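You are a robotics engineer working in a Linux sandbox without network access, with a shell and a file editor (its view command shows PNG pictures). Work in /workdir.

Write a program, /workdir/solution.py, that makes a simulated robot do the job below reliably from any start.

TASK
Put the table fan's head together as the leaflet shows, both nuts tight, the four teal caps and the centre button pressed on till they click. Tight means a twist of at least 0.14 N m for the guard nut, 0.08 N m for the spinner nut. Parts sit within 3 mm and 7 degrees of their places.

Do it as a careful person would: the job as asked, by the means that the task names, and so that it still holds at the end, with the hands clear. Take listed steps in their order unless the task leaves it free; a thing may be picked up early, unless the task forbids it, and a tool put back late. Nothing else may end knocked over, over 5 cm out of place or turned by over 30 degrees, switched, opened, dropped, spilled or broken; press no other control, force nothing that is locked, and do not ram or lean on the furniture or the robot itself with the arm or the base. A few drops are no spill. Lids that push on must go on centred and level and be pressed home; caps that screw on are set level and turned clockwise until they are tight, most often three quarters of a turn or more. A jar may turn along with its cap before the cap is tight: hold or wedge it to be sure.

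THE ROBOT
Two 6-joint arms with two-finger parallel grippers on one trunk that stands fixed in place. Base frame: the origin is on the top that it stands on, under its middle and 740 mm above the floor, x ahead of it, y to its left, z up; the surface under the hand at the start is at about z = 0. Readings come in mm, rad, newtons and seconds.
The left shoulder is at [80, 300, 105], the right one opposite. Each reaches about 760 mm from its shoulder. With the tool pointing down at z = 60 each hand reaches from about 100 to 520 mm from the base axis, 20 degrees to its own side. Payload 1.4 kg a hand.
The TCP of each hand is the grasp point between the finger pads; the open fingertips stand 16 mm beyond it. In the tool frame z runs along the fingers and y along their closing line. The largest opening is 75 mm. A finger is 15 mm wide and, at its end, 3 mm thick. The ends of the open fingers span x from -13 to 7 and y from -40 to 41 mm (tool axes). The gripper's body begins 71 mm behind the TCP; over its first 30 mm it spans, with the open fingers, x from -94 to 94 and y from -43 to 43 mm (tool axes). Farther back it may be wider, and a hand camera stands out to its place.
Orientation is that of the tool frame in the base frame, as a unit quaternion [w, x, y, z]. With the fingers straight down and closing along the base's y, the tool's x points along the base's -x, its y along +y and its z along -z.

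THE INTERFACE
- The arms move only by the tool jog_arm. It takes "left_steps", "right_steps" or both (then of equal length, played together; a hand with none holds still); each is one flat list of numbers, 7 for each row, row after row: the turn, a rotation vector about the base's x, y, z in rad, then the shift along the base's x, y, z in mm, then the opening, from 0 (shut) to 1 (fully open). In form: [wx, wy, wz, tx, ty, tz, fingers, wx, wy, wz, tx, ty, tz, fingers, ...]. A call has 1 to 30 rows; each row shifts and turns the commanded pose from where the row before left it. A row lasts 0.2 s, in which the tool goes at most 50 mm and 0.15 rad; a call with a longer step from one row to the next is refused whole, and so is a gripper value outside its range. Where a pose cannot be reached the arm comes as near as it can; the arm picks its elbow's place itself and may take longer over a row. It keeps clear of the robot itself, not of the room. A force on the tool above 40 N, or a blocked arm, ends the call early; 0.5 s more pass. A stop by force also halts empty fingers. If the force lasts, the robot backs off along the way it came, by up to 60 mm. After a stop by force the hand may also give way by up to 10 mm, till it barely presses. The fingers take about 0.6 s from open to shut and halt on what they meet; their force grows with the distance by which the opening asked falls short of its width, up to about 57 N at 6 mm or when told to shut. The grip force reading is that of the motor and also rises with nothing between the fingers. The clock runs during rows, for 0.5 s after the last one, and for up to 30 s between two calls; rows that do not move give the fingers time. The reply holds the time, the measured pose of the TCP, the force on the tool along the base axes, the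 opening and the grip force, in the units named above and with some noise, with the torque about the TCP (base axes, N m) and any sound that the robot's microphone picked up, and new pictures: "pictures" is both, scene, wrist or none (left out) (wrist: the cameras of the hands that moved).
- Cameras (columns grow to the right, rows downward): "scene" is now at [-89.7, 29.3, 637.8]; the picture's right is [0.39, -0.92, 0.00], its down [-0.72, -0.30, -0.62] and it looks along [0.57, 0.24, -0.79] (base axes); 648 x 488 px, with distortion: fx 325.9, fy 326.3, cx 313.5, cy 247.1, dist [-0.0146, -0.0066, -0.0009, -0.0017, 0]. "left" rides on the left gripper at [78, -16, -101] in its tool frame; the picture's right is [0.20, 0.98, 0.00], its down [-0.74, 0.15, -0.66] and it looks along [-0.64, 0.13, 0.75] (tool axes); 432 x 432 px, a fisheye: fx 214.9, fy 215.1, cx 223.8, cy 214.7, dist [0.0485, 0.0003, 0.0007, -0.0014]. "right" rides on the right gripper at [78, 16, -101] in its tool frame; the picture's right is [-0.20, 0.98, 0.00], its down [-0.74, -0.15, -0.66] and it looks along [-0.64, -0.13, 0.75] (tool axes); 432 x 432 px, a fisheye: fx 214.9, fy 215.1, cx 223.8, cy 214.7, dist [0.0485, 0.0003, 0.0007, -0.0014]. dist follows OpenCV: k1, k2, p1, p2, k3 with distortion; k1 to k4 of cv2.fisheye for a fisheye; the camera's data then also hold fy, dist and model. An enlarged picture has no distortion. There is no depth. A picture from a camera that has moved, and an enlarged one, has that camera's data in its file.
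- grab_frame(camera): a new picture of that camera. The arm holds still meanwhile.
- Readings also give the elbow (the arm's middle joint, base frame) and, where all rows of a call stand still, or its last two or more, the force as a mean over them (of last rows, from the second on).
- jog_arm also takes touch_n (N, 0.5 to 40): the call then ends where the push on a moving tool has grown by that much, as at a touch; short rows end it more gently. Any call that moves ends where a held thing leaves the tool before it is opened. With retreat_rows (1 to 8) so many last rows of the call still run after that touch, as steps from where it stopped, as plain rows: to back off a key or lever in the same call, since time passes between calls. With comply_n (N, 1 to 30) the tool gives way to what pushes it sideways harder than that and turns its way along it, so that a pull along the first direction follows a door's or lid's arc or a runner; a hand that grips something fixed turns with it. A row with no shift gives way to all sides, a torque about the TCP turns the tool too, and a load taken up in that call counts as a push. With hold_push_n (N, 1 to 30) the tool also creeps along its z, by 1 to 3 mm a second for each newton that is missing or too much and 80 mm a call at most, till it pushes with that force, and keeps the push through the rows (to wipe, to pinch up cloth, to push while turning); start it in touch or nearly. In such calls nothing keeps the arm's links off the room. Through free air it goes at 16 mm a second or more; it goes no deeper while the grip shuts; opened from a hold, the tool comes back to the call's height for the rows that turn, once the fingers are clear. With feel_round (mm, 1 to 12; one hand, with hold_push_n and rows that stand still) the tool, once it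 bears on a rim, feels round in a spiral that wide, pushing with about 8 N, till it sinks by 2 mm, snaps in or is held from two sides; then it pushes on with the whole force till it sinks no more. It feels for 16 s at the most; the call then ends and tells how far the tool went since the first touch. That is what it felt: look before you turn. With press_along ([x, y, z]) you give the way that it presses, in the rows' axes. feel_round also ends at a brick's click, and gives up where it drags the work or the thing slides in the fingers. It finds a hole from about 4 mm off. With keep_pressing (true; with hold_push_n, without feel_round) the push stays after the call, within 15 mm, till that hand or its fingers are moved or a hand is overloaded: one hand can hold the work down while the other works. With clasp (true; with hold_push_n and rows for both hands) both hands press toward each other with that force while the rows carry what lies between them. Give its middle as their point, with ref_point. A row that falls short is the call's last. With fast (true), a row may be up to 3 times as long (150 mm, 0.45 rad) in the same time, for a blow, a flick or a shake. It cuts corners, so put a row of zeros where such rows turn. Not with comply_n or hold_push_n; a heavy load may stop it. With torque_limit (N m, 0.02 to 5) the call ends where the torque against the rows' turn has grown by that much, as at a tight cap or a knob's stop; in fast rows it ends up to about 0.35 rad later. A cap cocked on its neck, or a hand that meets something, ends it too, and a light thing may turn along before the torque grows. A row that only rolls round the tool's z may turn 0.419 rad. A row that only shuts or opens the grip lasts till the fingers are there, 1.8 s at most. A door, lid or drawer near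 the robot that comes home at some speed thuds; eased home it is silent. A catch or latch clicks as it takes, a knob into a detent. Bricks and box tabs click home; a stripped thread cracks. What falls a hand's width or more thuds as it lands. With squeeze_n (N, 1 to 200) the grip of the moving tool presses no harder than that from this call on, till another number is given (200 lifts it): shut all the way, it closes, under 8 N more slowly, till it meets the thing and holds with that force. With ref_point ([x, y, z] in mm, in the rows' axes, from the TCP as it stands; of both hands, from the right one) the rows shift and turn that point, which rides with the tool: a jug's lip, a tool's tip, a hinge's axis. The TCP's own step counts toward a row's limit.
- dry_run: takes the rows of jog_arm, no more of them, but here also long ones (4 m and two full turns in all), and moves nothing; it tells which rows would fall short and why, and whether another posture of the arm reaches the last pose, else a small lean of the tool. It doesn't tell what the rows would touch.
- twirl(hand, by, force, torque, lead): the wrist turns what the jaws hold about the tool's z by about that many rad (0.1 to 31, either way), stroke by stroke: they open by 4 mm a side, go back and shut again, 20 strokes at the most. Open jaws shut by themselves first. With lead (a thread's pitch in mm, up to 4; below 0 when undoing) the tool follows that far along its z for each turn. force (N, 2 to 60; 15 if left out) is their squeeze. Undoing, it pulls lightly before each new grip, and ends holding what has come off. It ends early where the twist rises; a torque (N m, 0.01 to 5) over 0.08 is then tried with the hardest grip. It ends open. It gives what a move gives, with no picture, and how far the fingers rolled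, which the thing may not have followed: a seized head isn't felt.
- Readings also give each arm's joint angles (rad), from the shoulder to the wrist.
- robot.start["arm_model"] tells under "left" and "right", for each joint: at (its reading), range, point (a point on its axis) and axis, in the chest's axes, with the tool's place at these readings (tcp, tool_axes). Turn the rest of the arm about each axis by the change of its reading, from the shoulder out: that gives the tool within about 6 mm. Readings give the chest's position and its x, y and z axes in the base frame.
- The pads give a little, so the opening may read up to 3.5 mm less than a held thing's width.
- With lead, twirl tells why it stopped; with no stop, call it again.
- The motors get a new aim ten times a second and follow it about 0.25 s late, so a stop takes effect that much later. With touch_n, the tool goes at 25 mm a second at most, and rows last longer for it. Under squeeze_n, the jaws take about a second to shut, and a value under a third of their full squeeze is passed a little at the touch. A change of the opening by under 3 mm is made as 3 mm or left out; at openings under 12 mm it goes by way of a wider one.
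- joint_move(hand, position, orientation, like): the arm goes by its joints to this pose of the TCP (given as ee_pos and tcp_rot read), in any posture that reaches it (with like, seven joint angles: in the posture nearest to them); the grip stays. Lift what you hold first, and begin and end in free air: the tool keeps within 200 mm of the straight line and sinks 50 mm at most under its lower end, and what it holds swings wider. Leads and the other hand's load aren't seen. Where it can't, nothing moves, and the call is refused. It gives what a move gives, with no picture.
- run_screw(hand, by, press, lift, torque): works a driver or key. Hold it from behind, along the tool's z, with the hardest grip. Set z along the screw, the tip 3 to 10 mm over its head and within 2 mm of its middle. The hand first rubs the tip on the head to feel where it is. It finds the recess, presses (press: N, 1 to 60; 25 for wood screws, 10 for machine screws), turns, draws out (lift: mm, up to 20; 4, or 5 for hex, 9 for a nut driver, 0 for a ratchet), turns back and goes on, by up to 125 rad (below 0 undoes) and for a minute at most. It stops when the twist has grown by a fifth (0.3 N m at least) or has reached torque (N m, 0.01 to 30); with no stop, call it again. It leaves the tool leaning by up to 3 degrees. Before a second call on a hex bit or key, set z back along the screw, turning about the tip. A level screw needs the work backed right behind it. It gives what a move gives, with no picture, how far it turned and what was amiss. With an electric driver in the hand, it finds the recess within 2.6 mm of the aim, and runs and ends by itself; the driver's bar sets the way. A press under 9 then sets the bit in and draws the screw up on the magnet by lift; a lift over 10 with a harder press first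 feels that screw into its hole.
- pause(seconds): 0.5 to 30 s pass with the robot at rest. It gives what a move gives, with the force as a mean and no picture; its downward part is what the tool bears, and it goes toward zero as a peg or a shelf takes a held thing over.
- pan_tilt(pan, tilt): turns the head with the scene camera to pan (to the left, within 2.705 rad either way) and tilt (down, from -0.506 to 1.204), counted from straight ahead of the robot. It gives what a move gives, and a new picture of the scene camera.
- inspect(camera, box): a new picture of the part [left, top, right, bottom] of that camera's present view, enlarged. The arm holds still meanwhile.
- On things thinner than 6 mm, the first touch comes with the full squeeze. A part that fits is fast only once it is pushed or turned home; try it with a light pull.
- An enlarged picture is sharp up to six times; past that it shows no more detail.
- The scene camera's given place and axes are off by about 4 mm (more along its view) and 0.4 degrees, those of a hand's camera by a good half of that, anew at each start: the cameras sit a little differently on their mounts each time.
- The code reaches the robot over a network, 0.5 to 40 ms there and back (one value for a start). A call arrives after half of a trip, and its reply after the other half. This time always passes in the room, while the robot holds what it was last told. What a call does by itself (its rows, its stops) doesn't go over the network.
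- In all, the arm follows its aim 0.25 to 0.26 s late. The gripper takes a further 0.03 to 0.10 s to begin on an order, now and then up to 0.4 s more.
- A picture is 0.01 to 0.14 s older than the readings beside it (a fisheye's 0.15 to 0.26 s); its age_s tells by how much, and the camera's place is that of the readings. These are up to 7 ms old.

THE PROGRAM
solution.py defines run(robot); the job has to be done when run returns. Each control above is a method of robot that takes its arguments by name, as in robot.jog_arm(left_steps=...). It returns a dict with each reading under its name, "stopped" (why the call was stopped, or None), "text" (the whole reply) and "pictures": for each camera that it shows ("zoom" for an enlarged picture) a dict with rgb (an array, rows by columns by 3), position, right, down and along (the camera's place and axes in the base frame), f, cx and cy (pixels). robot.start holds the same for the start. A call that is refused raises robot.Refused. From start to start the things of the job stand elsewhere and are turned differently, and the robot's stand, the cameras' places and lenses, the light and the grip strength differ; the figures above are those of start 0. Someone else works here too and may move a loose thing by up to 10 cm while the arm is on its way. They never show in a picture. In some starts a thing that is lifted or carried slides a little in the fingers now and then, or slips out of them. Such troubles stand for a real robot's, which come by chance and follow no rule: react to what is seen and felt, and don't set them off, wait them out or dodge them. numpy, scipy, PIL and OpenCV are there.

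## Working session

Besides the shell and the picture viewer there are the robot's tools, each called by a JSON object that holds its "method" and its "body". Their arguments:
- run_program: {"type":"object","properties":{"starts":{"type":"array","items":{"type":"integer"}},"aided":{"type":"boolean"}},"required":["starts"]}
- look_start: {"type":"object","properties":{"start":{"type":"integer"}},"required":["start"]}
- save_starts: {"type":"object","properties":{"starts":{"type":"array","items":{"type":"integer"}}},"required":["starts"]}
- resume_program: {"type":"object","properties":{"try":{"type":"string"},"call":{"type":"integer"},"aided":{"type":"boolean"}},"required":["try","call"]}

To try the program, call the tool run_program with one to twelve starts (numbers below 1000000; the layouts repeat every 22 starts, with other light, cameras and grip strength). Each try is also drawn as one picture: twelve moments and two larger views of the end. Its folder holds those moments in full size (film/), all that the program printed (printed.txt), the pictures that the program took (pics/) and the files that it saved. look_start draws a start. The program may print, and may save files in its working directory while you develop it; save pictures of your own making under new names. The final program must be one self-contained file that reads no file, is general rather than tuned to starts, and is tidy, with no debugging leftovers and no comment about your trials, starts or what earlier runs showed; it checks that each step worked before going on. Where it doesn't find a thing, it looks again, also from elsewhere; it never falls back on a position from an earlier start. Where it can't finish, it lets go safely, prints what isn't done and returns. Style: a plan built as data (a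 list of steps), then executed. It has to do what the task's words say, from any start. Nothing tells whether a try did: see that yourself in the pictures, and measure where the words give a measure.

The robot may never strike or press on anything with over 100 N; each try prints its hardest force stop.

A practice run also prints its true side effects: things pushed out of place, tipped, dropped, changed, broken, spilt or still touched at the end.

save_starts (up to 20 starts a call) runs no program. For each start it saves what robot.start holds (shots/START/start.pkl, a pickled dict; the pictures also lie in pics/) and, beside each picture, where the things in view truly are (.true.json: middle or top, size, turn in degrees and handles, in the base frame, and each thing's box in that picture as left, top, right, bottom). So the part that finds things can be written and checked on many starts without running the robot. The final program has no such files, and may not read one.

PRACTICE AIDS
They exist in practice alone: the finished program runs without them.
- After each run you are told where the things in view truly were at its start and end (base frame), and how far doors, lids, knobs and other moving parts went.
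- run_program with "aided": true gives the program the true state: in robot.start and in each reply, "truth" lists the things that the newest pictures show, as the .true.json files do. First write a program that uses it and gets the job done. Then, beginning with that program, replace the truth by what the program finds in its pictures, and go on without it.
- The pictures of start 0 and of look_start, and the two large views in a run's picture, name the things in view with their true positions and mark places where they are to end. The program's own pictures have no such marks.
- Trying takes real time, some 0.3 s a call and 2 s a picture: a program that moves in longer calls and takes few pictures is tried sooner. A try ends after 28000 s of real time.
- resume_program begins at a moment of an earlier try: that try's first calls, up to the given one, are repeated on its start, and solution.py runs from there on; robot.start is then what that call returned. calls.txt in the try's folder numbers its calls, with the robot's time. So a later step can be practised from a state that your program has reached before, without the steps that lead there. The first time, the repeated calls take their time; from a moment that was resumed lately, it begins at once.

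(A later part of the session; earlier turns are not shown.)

```bash
cd /workdir/dev && cp clean_out.py ../solution.py && sed -n 520,1080p clean_out.py
```

```text
HOUSING = Kind(
    "housing", housing_mesh(),
    [(0, 0, 0, 45, 0, 30), *[(x, y, 0, 15, 0, 30) for x in (-33, 33) for y in (-33, 33)],
     (0, 0, 0, 41, 0, 62), (0, 0, 0, 10, 0, 77), (0, 0, 0, 3, 0, 115)],
    90 * DEG)
REAR_GUARD = Kind(
    "rear guard", rear_guard_mesh(),
    [(0, 0, 0, 27, 0, 3), (0, 0, 79, 81, 24, 34),
     *[(0, 0, inner, outer, 23 - dome(inner, 27, 22), 25 - dome(outer, 27, 22)) for inner, outer in BANDS],
     *[(*at[:2], 0, 8, 30, 34) for at in PIN_PLACES], *[(*at[:2], 0, 3, 34, 48) for at in PIN_PLACES]],
    90 * DEG, [(radius, 24 - dome(radius, 27, 22)) for radius in range(36, 77, 4)])
COVERED_GUARD = Kind("covered guard", near_side_mesh(), REAR_GUARD.bulk)
FRONT_GUARD = Kind(
    "front guard", front_guard_mesh(),
    [(0, 0, 0, 22, 33, 42), *[(0, 0, 0, outer, 0, 11 + dome((inner + outer) / 2, 22, 26)) for inner, outer in BANDS],
     (0, 0, 0, 81, 0, 10), *[(*at[:2], 0, 8, 0, 3) for at in PIN_PLACES]],
    90 * DEG, [(radius, 10 + dome(radius, 22, 26)) for radius in range(32, 77, 4)])
CAGE = Kind(
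    "cage", Mesh(rim(24, 44), hub(67), *posts(37), *wires(FRONT_GUARD_FOOT), tone=WHITE),
    np.vstack([REAR_GUARD.bulk, FRONT_GUARD.bulk + np.array([0, 0, 0, 0, 1, 1]) * FRONT_GUARD_FOOT]),
    90 * DEG)
PROPELLER = Kind(
    "propeller", propeller_mesh(),
    [(0, 0, 0, 15, 0, 20),
     *[(*carry(upright((0, 0, 0), k * 120 * DEG), (x, y, 0))[:2], 0, radius, 0, top)
       for k in range(3) for x, y, radius, top in ((45, 25, 18, 17), (48, 0, 19, 10), (22, 5, 11, 13))]],
    120 * DEG)
GUARD_NUT = Kind(
    "guard nut", Mesh(lobed([(10.6, 0, 0), (19.1, 1.4, 0), (20, 1.4, 0.9), (20, 1.4, 11.1), (19.1, 1.4, 12), (10.6, 0, 12),
                             (10.6, 0, 0)]), tone=(1, 0.3, 1)),
    [(0, 0, 10, 20, 0, 12)], 36 * DEG)
SPINNER_NUT = Kind(
    "spinner nut", Mesh(lobed([(0, 0, 12), (3.2, 0, 12), (3.2, 0, 0.9), (4.1, 0, 0), (13, 1, 0), (13, 1, 8.8),
                               (12.4, 0, 8.81), (12.4, 0, 12.9), (8.4, 0, 17), (0, 0, 17)]), tone=(1, 0, -1)),
    [(0, 0, 0, 13, 0, 17)], 36 * DEG)
SPACER = Kind(
    "spacer", Mesh(lathe([(3.3, 0), (7.5, 0), (7.5, 10), (4.1, 10), (3.3, 9.2), (3.3, 0)]), tone=BLACK),
    [(0, 0, 0, 7.5, 0, 10)])
CAP = Kind(
    "cap", Mesh(lathe([(0, 11), (3, 11), (3, 1), (4, 0), (7.5, 0), (7.5, 13), (6.5, 14), (0, 14)]), tone=(-1, 0.5, 0.5)),
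    [(0, 0, 0, 7.5, 0, 14)])
BUTTON = Kind(
    "button", Mesh(lathe([(0, 0), (5, 0), (6, 1), (6, 5.4), (17, 5.4), (17, 12), (15, 14), (0, 14)], 32), tone=(1, 0.5, -1)),
    [(0, 0, 0, 17, 0, 14)])
STAND = Kind(
    "ring stand", Mesh(lathe([(6.5, 0), (13, 0), (13, 8), (6.5, 8), (6.5, 0)]), tone=(1, 0.3, -0.5)),
    [(0, 0, 0, 13, 0, 8)])
PEG = Kind("peg", Mesh(lathe([(0, 0), (6, 0), (6, 8), (0, 8)])), [(0, 0, 0, 6, 0, 8), (0, 0, 0, 3, 0, 16)])


# ---------------------------------------------------------------- the arm

class Arm:
    """The left arm's kinematics as read and as they truly are.

    fix holds what the readings miss: the joints' offsets, their sag under gravity, and the seats of the base and the hand.
    """

    SPREAD = np.r_[[0.05] * 6, [1e-6, 0.003, 0.003, 0.02, 0.02, 1e-6], 40, 40, 25, 0.02, 0.02, 0.15, [3] * 3, [0.008] * 3]
    LINK_MASSES = (0, 1.47, 0.98, 0.47, 0.4, 0.8)
    STIFFNESS = np.array([75, 75, 68, 9.6, 9.6, 9.6])
    ELBOW_STRETCHED, RESERVE = 0.3, np.array([0, 0, 0.25, 0, 0, 0])

    def __init__(self, start):
        model = start["arm_model"]["left"]
        chest = pose(start["chest position"], rotation_of(start["chest axes"]))
        self.moving = [k for k, (low, high) in enumerate(model["range"]) if high > low]
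        self.home, self.limits = np.array(model["at"])[self.moving], np.array(model["range"])[self.moving]
        self.limits[2, 0] = self.ELBOW_STRETCHED
        self.pivots = carry(chest, np.array(model["point"])[self.moving])
        self.axes = np.array(model["axis"])[self.moving] @ chest[:3, :3].T
        self.axes /= np.linalg.norm(self.axes, axis=1, keepdims=True)
        self.tool = chest @ pose(model["tcp"], rotation_of(model["tool_axes"]))
        self.twists = np.zeros((6, 4, 4))
        for twist, axis, pivot in zip(self.twists, self.axes, self.pivots):
            twist[:3, :3], twist[:3, 3] = skew(axis), np.cross(pivot, axis)
        self.twists_twice = self.twists @ self.twists
        p = self.pivots
        self.mass_centres = np.array([p[0], (p[1] + p[2]) / 2, (p[2] + p[3]) / 2, (p[3] + p[4]) / 2,
                                      p[5] + 20 * self.axes[5], p[5] - 45 * self.axes[5]])
        self.fix, self.base_seat, self.hand_seat, self.sightings = np.zeros(24), np.eye(4), np.eye(4), []

    def links(self, joints):
        """How each link has moved from its home, and the joints' axes and pivots."""
        angle = (joints - self.home)[:, None, None]
        links = np.eye(4) + np.sin(angle) * self.twists + (1 - np.cos(angle)) * self.twists_twice
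        for k in range(1, 6):
            links[k] = links[k - 1] @ links[k]
        turns = links[:, :3, :3]
        return links, (turns @ self.axes[..., None])[..., 0], (turns @ self.pivots[..., None])[..., 0] + links[:, :3, 3]

    def read_pose(self, joints):
        return self.links(joints)[0][5] @ self.tool

    def loads(self, joints):
        """The torque of gravity about each joint, in N m."""
        links, axes, pivots = self.links(joints)
        centres = (links[:, :3, :3] @ self.mass_centres[..., None])[..., 0] + links[:, :3, 3]
        weights = 9.81e-3 * np.array(self.LINK_MASSES)
        levers = np.cumsum((weights[:, None] * centres)[::-1], 0)[::-1] - np.cumsum(weights[::-1])[::-1, None] * pivots
        return axes[:, 1] * levers[:, 0] - axes[:, 0] * levers[:, 1]

    def bend(self, joints):
        return self.fix[:6] + self.fix[6:12] * self.loads(joints)

    def true_pose(self, joints, read=None):
        """Where the tool truly is; read is its pose reading, which is finer than the joints' own."""
        bent = self.read_pose(joints + self.bend(joints))
        if read is not None:
            bent = bent @ inverse(self.read_pose(joints)) @ read
        return self.base_seat @ bent @ self.hand_seat

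    def nearest(self, goal, joints):
        """The joint readings near the given ones that truly put the tool nearest to the goal, and how far off it stays."""
        aim = inverse(self.base_seat) @ goal @ inverse(self.hand_seat)
        low, high = self.limits.T
        bend, lever = self.bend(joints), np.array([1, 1, 1, 200, 200, 200])
        for attempt in range(30):
            links, axes, pivots = self.links(joints + bend)
            here = links[5] @ self.tool
            miss = gap(aim, here) * lever
            if miss @ miss < 4e-4:
                break
            slope = np.c_[np.cross(axes, here[:3, 3] - pivots), axes] * lever
            pull = slope @ miss
            slope[(joints <= low) & (pull < 0) | (joints >= high) & (pull > 0)] = 0
            step = np.linalg.solve(slope @ slope.T + (1 + 0.02 * miss @ miss) * np.eye(6), slope @ miss)
            joints, before = np.clip(joints + step * min(1, 0.5 / max(np.abs(step).max(), 1e-9)), low, high), joints
            if attempt > 3 and np.abs(joints - before).max() < 1e-4 * math.sqrt(miss @ miss):
                break
        return joints + bend - self.bend(joints), math.sqrt(miss @ miss)

    def solve(self, goal, joints, margin=0.0):
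        """The joint readings near the given ones that truly put the tool at the goal, with the margin to spare, or None."""
        joints, off = self.nearest(goal, joints)
        return joints if off < 0.1 and self.room(joints) >= margin else None

    def strain(self, joints, point, force):
        """How far the joints' aims must lie beyond them for the tool to push with the force (N) at its point."""
        links, axes, pivots = self.links(joints)
        return np.cross(axes, (carry(links[5] @ self.tool, point) - pivots) / 1000) @ force / self.STIFFNESS

    def room(self, joints):
        return min((joints - self.limits[:, 0] - self.RESERVE).min(), (self.limits[:, 1] - joints).min())

    def bearing(self, point):
        return math.atan2(point[1] - self.pivots[0, 1], point[0] - self.pivots[0, 0])

    def learn(self, joints, read, fit, known):
        """Refines fix by the sighting of a thing whose pose is known."""
        spread = np.linalg.inv(fit.information + np.diag([1e-3] * 3 + [10.0] * 3)) + np.diag([0.5] * 3 + [0.002] * 3) ** 2
        weight = np.linalg.inv(np.linalg.cholesky(spread))
        self.sightings.append((joints, read, inverse(self.true_pose(joints, read)) @ fit.at, known, weight))
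        for _ in range(3):
            normal, pull = np.diag(self.SPREAD ** -2.0), -self.fix / self.SPREAD ** 2
            for joints, read, seen, known, weight in self.sightings:
                tool = self.true_pose(joints, read)
                thing = tool @ seen
                _, axes, pivots = self.links(joints + self.bend(joints))
                axes, pivots = axes @ self.base_seat[:3, :3].T, carry(self.base_seat, pivots)
                by_joint = np.c_[np.cross(axes, thing[:3, 3] - pivots), axes].T
                by_base = seat_slope(np.eye(3), thing[:3, 3] - self.base_seat[:3, 3])
                by_hand = seat_slope(tool[:3, :3], thing[:3, 3] - tool[:3, 3])
                slope = weight @ np.c_[by_joint, by_joint * self.loads(joints), by_base, by_hand]
                miss = weight @ gap(known, thing)
                trust = 1 / (1 + miss @ miss / 25) if len(self.sightings) > 6 else 1.0
                normal, pull = normal + trust * slope.T @ slope, pull + trust * slope.T @ miss
            self.fix = self.fix + np.linalg.solve(normal, pull)
            self.base_seat, self.hand_seat = nudged(np.eye(4), self.fix[12:18]), nudged(np.eye(4), self.fix[18:])

    def anchor(self):
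        """Moves the true frame so that the arm's base stands in it as it is read; gives that move."""
        move = inverse(upright(self.base_seat[:3, 3] * [1, 1, 0], yaw_of(self.base_seat)))
        self.base_seat = move @ self.base_seat
        return move


def seat_slope(axes, lever):
    """How a pose at the end of the lever follows small shifts and turns along the axes."""
    return np.block([[axes, -skew(lever) @ axes], [np.zeros((3, 3)), axes]])


# ---------------------------------------------------------------- the hand and its camera

FULL_OPENING, ROW_TURN = 75.0, 0.145
STILL = np.zeros(6)


class Trouble(Exception):
    """A move or a step has not gone as it should."""


def camera_of(picture):
    return pose(picture["position"], rotation_of([picture["right"], picture["down"], picture["along"]]))


class Hand:
    """The left hand, moved and seen in true coordinates.

    aim holds the joint angles at which the last command is expected to leave the arm; moves are steps from there.
    """

    def __init__(self, robot):
        self.robot, self.arm, self.opening = robot, Arm(robot.start), FULL_OPENING
        self.sounds = []
        self.note(robot.pause(seconds=0.5))
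        self.aim = self.here()
        self.lens = robot.grab_frame(camera="left")["pictures"]["left"]
        self.mount = inverse(self.read) @ camera_of(self.lens)

    def note(self, reply):
        w, x, y, z = reply["left_tcp_rot"]
        self.read = pose(reply["left_ee_pos"], Rotation.from_quat([x, y, z, w]).as_matrix())
        self.joints = np.array(reply["left_joint angles"])[self.arm.moving]
        self.force, self.moment = np.array(reply.get("left_mean force", reply["left_force"])), np.array(reply["left_moment"])
        self.width, self.stopped = reply["left_gripper_width"], reply["stopped"]
        self.sounds += [line for line in reply["text"].splitlines() if line.startswith("heard")]

    def rest(self):
        """Waits till the arm stands still."""
        stopped = self.stopped
        for _ in range(5):
            before = self.read
            self.note(self.robot.pause(seconds=0.5))
            if np.linalg.norm(gap(self.read, before)[:3]) < 0.8:
                break
        self.stopped = stopped

    @property
    def at(self):
        return self.arm.true_pose(self.joints, self.read)

    @property
    def tip(self):
        return carry(self.at, TIP)

    def here(self):
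        """The joint readings, refined by the pose reading."""
        joints = self.arm.solve(self.at, self.joints, -1.0)
        return self.joints if joints is None else joints

    def trim(self, share=1.0):
        """Corrects the aim by where the arm has come to rest in free air."""
        self.aim = self.aim + share * (self.here() - self.aim)

    def rows(self, path, pace):
        """Rows for jog_arm, of at most pace mm each, along a path of joint angles; and the angles after each row."""
        rows, stops = [], []
        for start, end in zip(path, path[1:]):
            count = 1
            while np.abs(end - start).max() > 1e-6:
                joints = [start + (end - start) * k / count for k in range(count + 1)]
                poses = [self.arm.read_pose(angles) for angles in joints]
                steps = np.array([gap(b, a) for a, b in zip(poses, poses[1:])])
                excess = (np.linalg.norm(steps.reshape(-1, 2, 3), axis=2) / [pace, ROW_TURN]).max()
                if excess <= 1:
                    rows, stops = rows + list(steps), stops + joints[1:]
                    break
                count = max(count + 1, int(count * excess))
        return rows, stops

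    def flat(self, rows):
        return [float(value) for row in rows for value in (*row[3:], *row[:3], self.opening / FULL_OPENING)]

    def drive(self, path, pace=20.0, before=0, after=1, **options):
        """Commands a path of joint angles, with so many still rows before and after it."""
        low, high = self.arm.limits.T
        rows, stops = self.rows([self.aim, *(np.clip(joints, low + 0.01, high - 0.01) for joints in path)], pace)
        stops = [self.aim] * before + stops + [stops[-1] if stops else self.aim] * after
        rows = [STILL] * before + rows + [STILL] * after
        for first in range(0, len(rows), 30):
            self.note(self.robot.jog_arm(left_steps=self.flat(rows[first:first + 30]), **options))
            self.aim = self.here() if self.stopped else stops[:first + 30][-1]
            if self.stopped and "torque" in self.stopped:
                break
            if self.stopped:
                raise Trouble(f"the arm was stopped: {self.stopped.split(';')[0]}")

    def chain(self, poses):
        """The joint angles that lead from here through the poses, as nearly as the arm gets to them."""
        path = [self.joints]
        for goal in poses:
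            joints, off = self.arm.nearest(goal, path[-1])
            if off > 8:
                raise Trouble("a pose is out of reach")
            path.append(joints)
        return path[1:]

    def follow(self, poses, pace=20.0, pushes=None, **options):
        """Goes through the poses; at each it pushes down with its one of the pushes (N)."""
        path = self.chain(poses)
        if pushes is not None:
            path = [joints + self.arm.strain(joints, TIP, -push * UP) for joints, push in zip(path, pushes)]
        self.drive(path, pace, **options)

    def glide(self, goal, pace=20.0, **options):
        """Moves along a straight line."""
        self.follow(between(self.at, goal), pace, **options)

    def settle(self, goal, across=0.6, upright=1.2, tries=7):
        """Creeps to the goal, in free air, till the readings are that near to it."""
        for _ in range(tries):
            miss = gap(goal, self.at)
            if math.hypot(*miss[:2]) < across and abs(miss[2]) < upright and np.linalg.norm(miss[3:]) < DEG:
                break
            self.trim(0.9)
            self.glide(goal, np.clip(np.linalg.norm(miss[:3]) / 6, 0.5, 6.0))

    def sink(self, goal, push):
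        """Creeps straight down till the tool is at the goal; where it bears on something before that, it pushes down (N)."""
        self.trim()
        height = self.at[2, 3] - goal[2, 3]
        for left in np.arange(height - 2.5, -6.0, -2.5):
            self.follow([shifted(goal, left * UP)], 0.7)
            if self.at[2, 3] < goal[2, 3] + 0.3:
                return
            if self.force[2] > 2.0:
                break
        self.follow([shifted(goal, (self.at[2, 3] - goal[2, 3] - 0.5) * UP)], 2.0, [push], after=2)

    def ease(self):
        """Takes any push off."""
        self.drive([self.here()], 10.0)

    def set_fingers(self, opening, **options):
        self.opening = min(opening, FULL_OPENING)
        self.drive([], **options)

    def has_clicked(self):
        return any("snap" in sound or "click" in sound for sound in self.sounds)

    def view_of(self, picture):
        view = View(picture, self.at @ self.mount)
        view.joints, view.read = self.joints, self.read
        return view

    def frame(self):
        return self.view_of(self.robot.grab_frame(camera="left")["pictures"]["left"])

    def zoom(self, points, border=4.0):
        """An enlarged view of the points and a border (mm) around them, or None if they are out of sight."""
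        wide = View(self.lens, self.at @ self.mount)
        pixels = wide.pixels(points)
        pixels = pixels[wide.shows(pixels)]
        if len(pixels) < 0.3 * len(points):
            return None
        middle = (pixels.min(0) + pixels.max(0)) / 2
        half = max(np.ptp(pixels, axis=0).max() / 2 + border * wide.scale(np.mean(points, 0)), 30)
        box = np.clip(np.r_[middle - half, middle + half], 0, np.tile(wide.size - 1, 2))
        return self.view_of(self.robot.inspect(camera="left", box=[float(edge) for edge in box])["pictures"]["zoom"])

    def fingers(self):
        return finger_mesh(self.width), self.at


def between(start, goal, length=12.0, angle=0.1):
    """Poses along the straight line from start (left out) to goal."""
    step = gap(goal, start)
    count = math.ceil(max(np.linalg.norm(step[:3]) / length, np.linalg.norm(step[3:]) / angle, 1e-6))
    return [nudged(start, step * k / count) for k in range(1, count + 1)]


# ---------------------------------------------------------------- room for the hand

BOARD = 11.0
TIP, PAD = np.array([7.5, 0.0, 16.0]), np.array([1.5, 0.0, 13.5])
OWN_SIDE = -60.0
OTHER_SIDE = np.array([(x, OWN_SIDE - 130, 0, 130, 0, 300) for x in range(380, 800, 50)], float)
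SHOULDER = np.array([(60, 300, 0, 58, 0, 150)], float)


class Part:
    """A thing and where it was last seen; once it sits on a host, it goes along with that."""

    def __init__(self, kind, local, host=None):
        self.kind, self.local, self.host, self.fallen = kind, local, host, False

    @property
    def at(self):
        return self.host.at @ self.local if self.host else self.local

    @at.setter
    def at(self, there):
        self.local, self.host = there, None

    @property
    def tipped(self):
        return tilt_of(self.at) > 10 * DEG

    @property
    def place(self):
        return self.at[:3, 3]

    @property
    def screen(self):
        return self.kind.mesh, self.at

    @property
    def ball(self):
        return carry(self.at, UP * self.kind.height / 2), math.hypot(self.kind.radius, self.kind.height / 2)

    def rings(self):
        if self.tipped:
            points, middle = carry(self.at, self.kind.mesh.points), self.ball[0][:2]
            return np.array([(*middle, 0, np.linalg.norm(points[:, :2] - middle, axis=1).max(), 0, points[:, 2].max())])
        rings = self.kind.bulk.copy()
        feet = carry(self.at, rings[:, [0, 1, 4]])
        rings[:, 5] += feet[:, 2] - rings[:, 4]
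        rings[:, [0, 1, 4]] = feet
        return rings


def lying(kind, middle, axes):
    """The pose of a thing with these axes that lies on the board under the point."""
    at = pose(middle, axes) @ pose(-UP * kind.height / 2)
    return shifted(at, (BOARD - carry(at, kind.mesh.points)[:, 2].min()) * UP)


def rings_of(parts):
    return np.vstack([part.rings() for part in parts] + [OTHER_SIDE, SHOULDER])


def clearance(points, rings, enough=30.0):
    """The least distance from the points to the rings, up to enough; it is below 0 inside them."""
    low, high = points.min(0) - enough, points.max(0) + enough
    near = (rings[:, :2] + rings[:, 3:4] > low[:2]) & (rings[:, :2] - rings[:, 3:4] < high[:2])
    rings = rings[near.all(1) & (rings[:, 5] > low[2])]
    points = points[points[:, 2] < rings[:, 5].max(initial=-1e3) + enough]
    if not len(points):
        return enough
    off = np.hypot(points[:, :1] - rings[:, 0], points[:, 1:2] - rings[:, 1])
    beside = np.maximum(np.where(rings[:, 2] > 0, rings[:, 2], -1e3) - off, off - rings[:, 3])
    above = np.maximum(rings[:, 4] - points[:, 2:], points[:, 2:] - rings[:, 5])
    return min(enough, np.where((beside > 0) & (above > 0), np.hypot(beside, above), np.maximum(beside, above)).min())


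def strewn(corners, pitch):
    """Points over a quad, at most pitch apart."""
    a, b, c, d = corners
    u, v = (np.linspace(0, 1, 2 + int(max(np.linalg.norm(p), np.linalg.norm(q)) / pitch))
            for p, q in ((b - a, c - d), (d - a, c - b)))
    u, v = (grid.reshape(-1, 1) for grid in np.meshgrid(u, v))
    return (a * (1 - u) + b * u) * (1 - v) + (d * (1 - u) + c * u) * v


def skin(mesh, pitch):
    points = np.vstack([strewn(corners, pitch) for corners in mesh.points[mesh.quads]])
    return points[np.unique(np.rint(points * 2 / pitch), axis=0, return_index=True)[1]]


def block(low, high):
    (x0, y0, z0), (x1, y1, z1) = low, high
    outline = np.array([(x0, y0), (x1, y0), (x1, y1), (x0, y1)], float)
    middle = np.tile(outline.mean(0), (4, 1))
    return [np.c_[ring, np.full(4, z)] for ring, z in ((middle, z0), (outline, z0), (outline, z1), (middle, z1))]


class HandBulk:
    """Points over the hand, in the tool's frame."""

    def __init__(self):
        camera = carry(pose((84, -18, -110), turn([0, -42 * DEG, 0])), block((-13, -14, -13), (13, 14, 13)))
        body = Mesh(block((-95, -45, -95), (10, 45, -62)), lathe([(30, -150), (30, -95)], 12, (-44, 0)),
                    lathe([(0, -215), (45, -215), (45, -150)], 12, (-44, 0)), block((-16, -22, -128), (70, 4, -108)), camera)
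        self.body, self.fingers = skin(body, 14.0), skin(finger_mesh(0.02), 7.0)

    def points(self, opening):
        return np.vstack([self.body, self.fingers + np.sign(self.fingers[:, 1:2]) * [0, opening / 2, 0]])


def gripping(point, azimuth, lean, by=TIP):
    """The tool's pose with the lowest corners of its fingertips, or their pads, to both sides of the point."""
    axes = leaning(azimuth, lean)
    return pose(point - axes @ by, axes)


def stance_of(tool):
    """The azimuth and the lean of a tool."""
    azimuth = math.atan2(-tool[0, 1], tool[1, 1])
    return azimuth, math.atan2(tool[:3, 2] @ heading(azimuth), -tool[2, 2])


# ---------------------------------------------------------------- spotting things from afar

CELL = 2.0
GRID = np.stack(np.meshgrid(np.arange(0, 1000, CELL), np.arange(-200, 560, CELL), indexing="ij"), -1)


class Look:
    """How a kind shows: its tint against the board (log ratios of red and of blue to green, and of the brightness),
    the bands that bear it (inner and outer radius, height), the quality of a fit that can be trusted, and the heights
    over the board at which it may stand."""

    def __init__(self, tint, bands, trusted=0.5, feet=(0.0,)):
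        self.tint, self.bands, self.trusted, self.feet = np.array(tint), bands, trusted, feet

    def likeness(self, tints):
        """How far each tint is this one's, from 0 to 1."""
        strength = math.hypot(*self.tint[:2])
        spread = np.array([0.04 + 0.2 * strength] * 2 + [0.25 + 0.4 * strength])
        own, tints = self.tint / spread, tints / spread
        share = np.clip(tints @ own / (own @ own), 0, 1.3)
        return (np.minimum(share, 1) ** 2 * np.exp(-((tints - share[..., None] * own) ** 2).sum(-1) / 2)).astype(np.float32)

    def has_hue(self, view, points):
        """Whether the view has this hue, whatever its brightness, within the outline of the points."""
        outline = cv2.convexHull(view.pixels(points).astype(np.int32))
        inside = cv2.fillConvexPoly(np.zeros(view.rgb.shape[:2], np.uint8), outline, 1) > 0
        hues = tints_of(view.rgb, 1.5)[..., :2]
        hue = np.median(hues[inside], 0) - np.median(hues[~inside], 0)
        return np.linalg.norm(hue - self.tint[:2]) < 0.2 + 0.5 * math.hypot(*self.tint[:2])


LOOKS = {
    HOUSING: Look((0.19, -0.05, 0.55), [(12, 28, 62)]),
    REAR_GUARD: Look((0.12, 0.04, 0.5), [(78, 82, 29), (17, 26, 3)]),
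    COVERED_GUARD: Look((0.12, 0.04, 0.5), [(0, 60, 30)], 0.45),
    FRONT_GUARD: Look((0.12, 0.04, 0.5), [(78, 82, 5), (9, 21, 42)]),
    PROPELLER: Look((-0.42, 0.42, 0.13), [(5, 14, 20), (28, 56, 9)]),
    GUARD_NUT: Look((0.11, 0.09, 0.26), [(12, 18, 12)], 0.38),
    SPINNER_NUT: Look((0.72, -0.62, 0.13), [(0, 10, 13)]),
    BUTTON: Look((0.36, -0.73, 0.39), [(0, 14, 13)]),
    STAND: Look((0.37, -0.28, 0.34), [(8, 12, 8)], 0.38),
    CAP: Look((-0.62, 0.06, 0.05), [(0, 5.5, 12)]),
    SPACER: Look((0.12, 0.08, -0.6), [(0, 6, 6)], 0.4, (PEG_SHOULDER, 0.0)),
}


def tints_of(rgb, blur):
    red, green, blue = np.moveaxis(np.log(cv2.GaussianBlur(rgb.astype(np.float32), (0, 0), blur) + 4), -1, 0)
    return np.dstack([red - green, blue - green, (red + green + blue) / 3])


def band_mean(image, inner, outer):
    span = np.arange(-math.ceil(outer / CELL), math.ceil(outer / CELL) + 1) * CELL
    radius = np.hypot(*np.meshgrid(span, span))
    kernel = ((radius >= inner) & (radius <= outer)).astype(np.float32)
    return cv2.filter2D(image, -1, kernel / kernel.sum(), borderType=cv2.BORDER_CONSTANT)


class Chart:
    """A wide view, laid out on level grids. fingers holds the points of each finger."""

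    RANGE = 440.0

    def __init__(self, view, fingers):
        self.view, self.levels = view, {}
        pixels = np.dstack(np.indices(view.rgb.shape[:2])[::-1])
        self.free = view.shows(pixels).astype(np.uint8)
        for finger in view.pixels(fingers):
            cv2.fillConvexPoly(self.free, cv2.convexHull(finger.astype(np.int32)), 0)
            self.free[int(np.percentile(finger[:, 1], 80)):] = 0
        self.free = cv2.erode(self.free, np.ones((7, 7), np.uint8)).astype(np.float32)
        self.near = np.linalg.norm(GRID - view.eye[:2], axis=-1) < self.RANGE
        ground = np.linalg.norm(view.on_level(pixels, BOARD) - view.eye, axis=-1) < self.RANGE
        tints = tints_of(view.rgb, 2.5)[ground & (self.free > 0)]
        board = np.median(tints[np.argsort(tints[:, 0] + tints[:, 1])[:len(tints) // 5]], 0)
        board = np.median(tints[np.abs(tints - board)[:, :2].max(1) < 0.08], 0)
        self.tints = tints_of(view.rgb, 0.7) - board
        self.bare = (np.abs(self.laid(tints_of(view.rgb, 1.7) - board, BOARD)[..., :2]).max(-1) < 0.07) * self.seen(BOARD)
```

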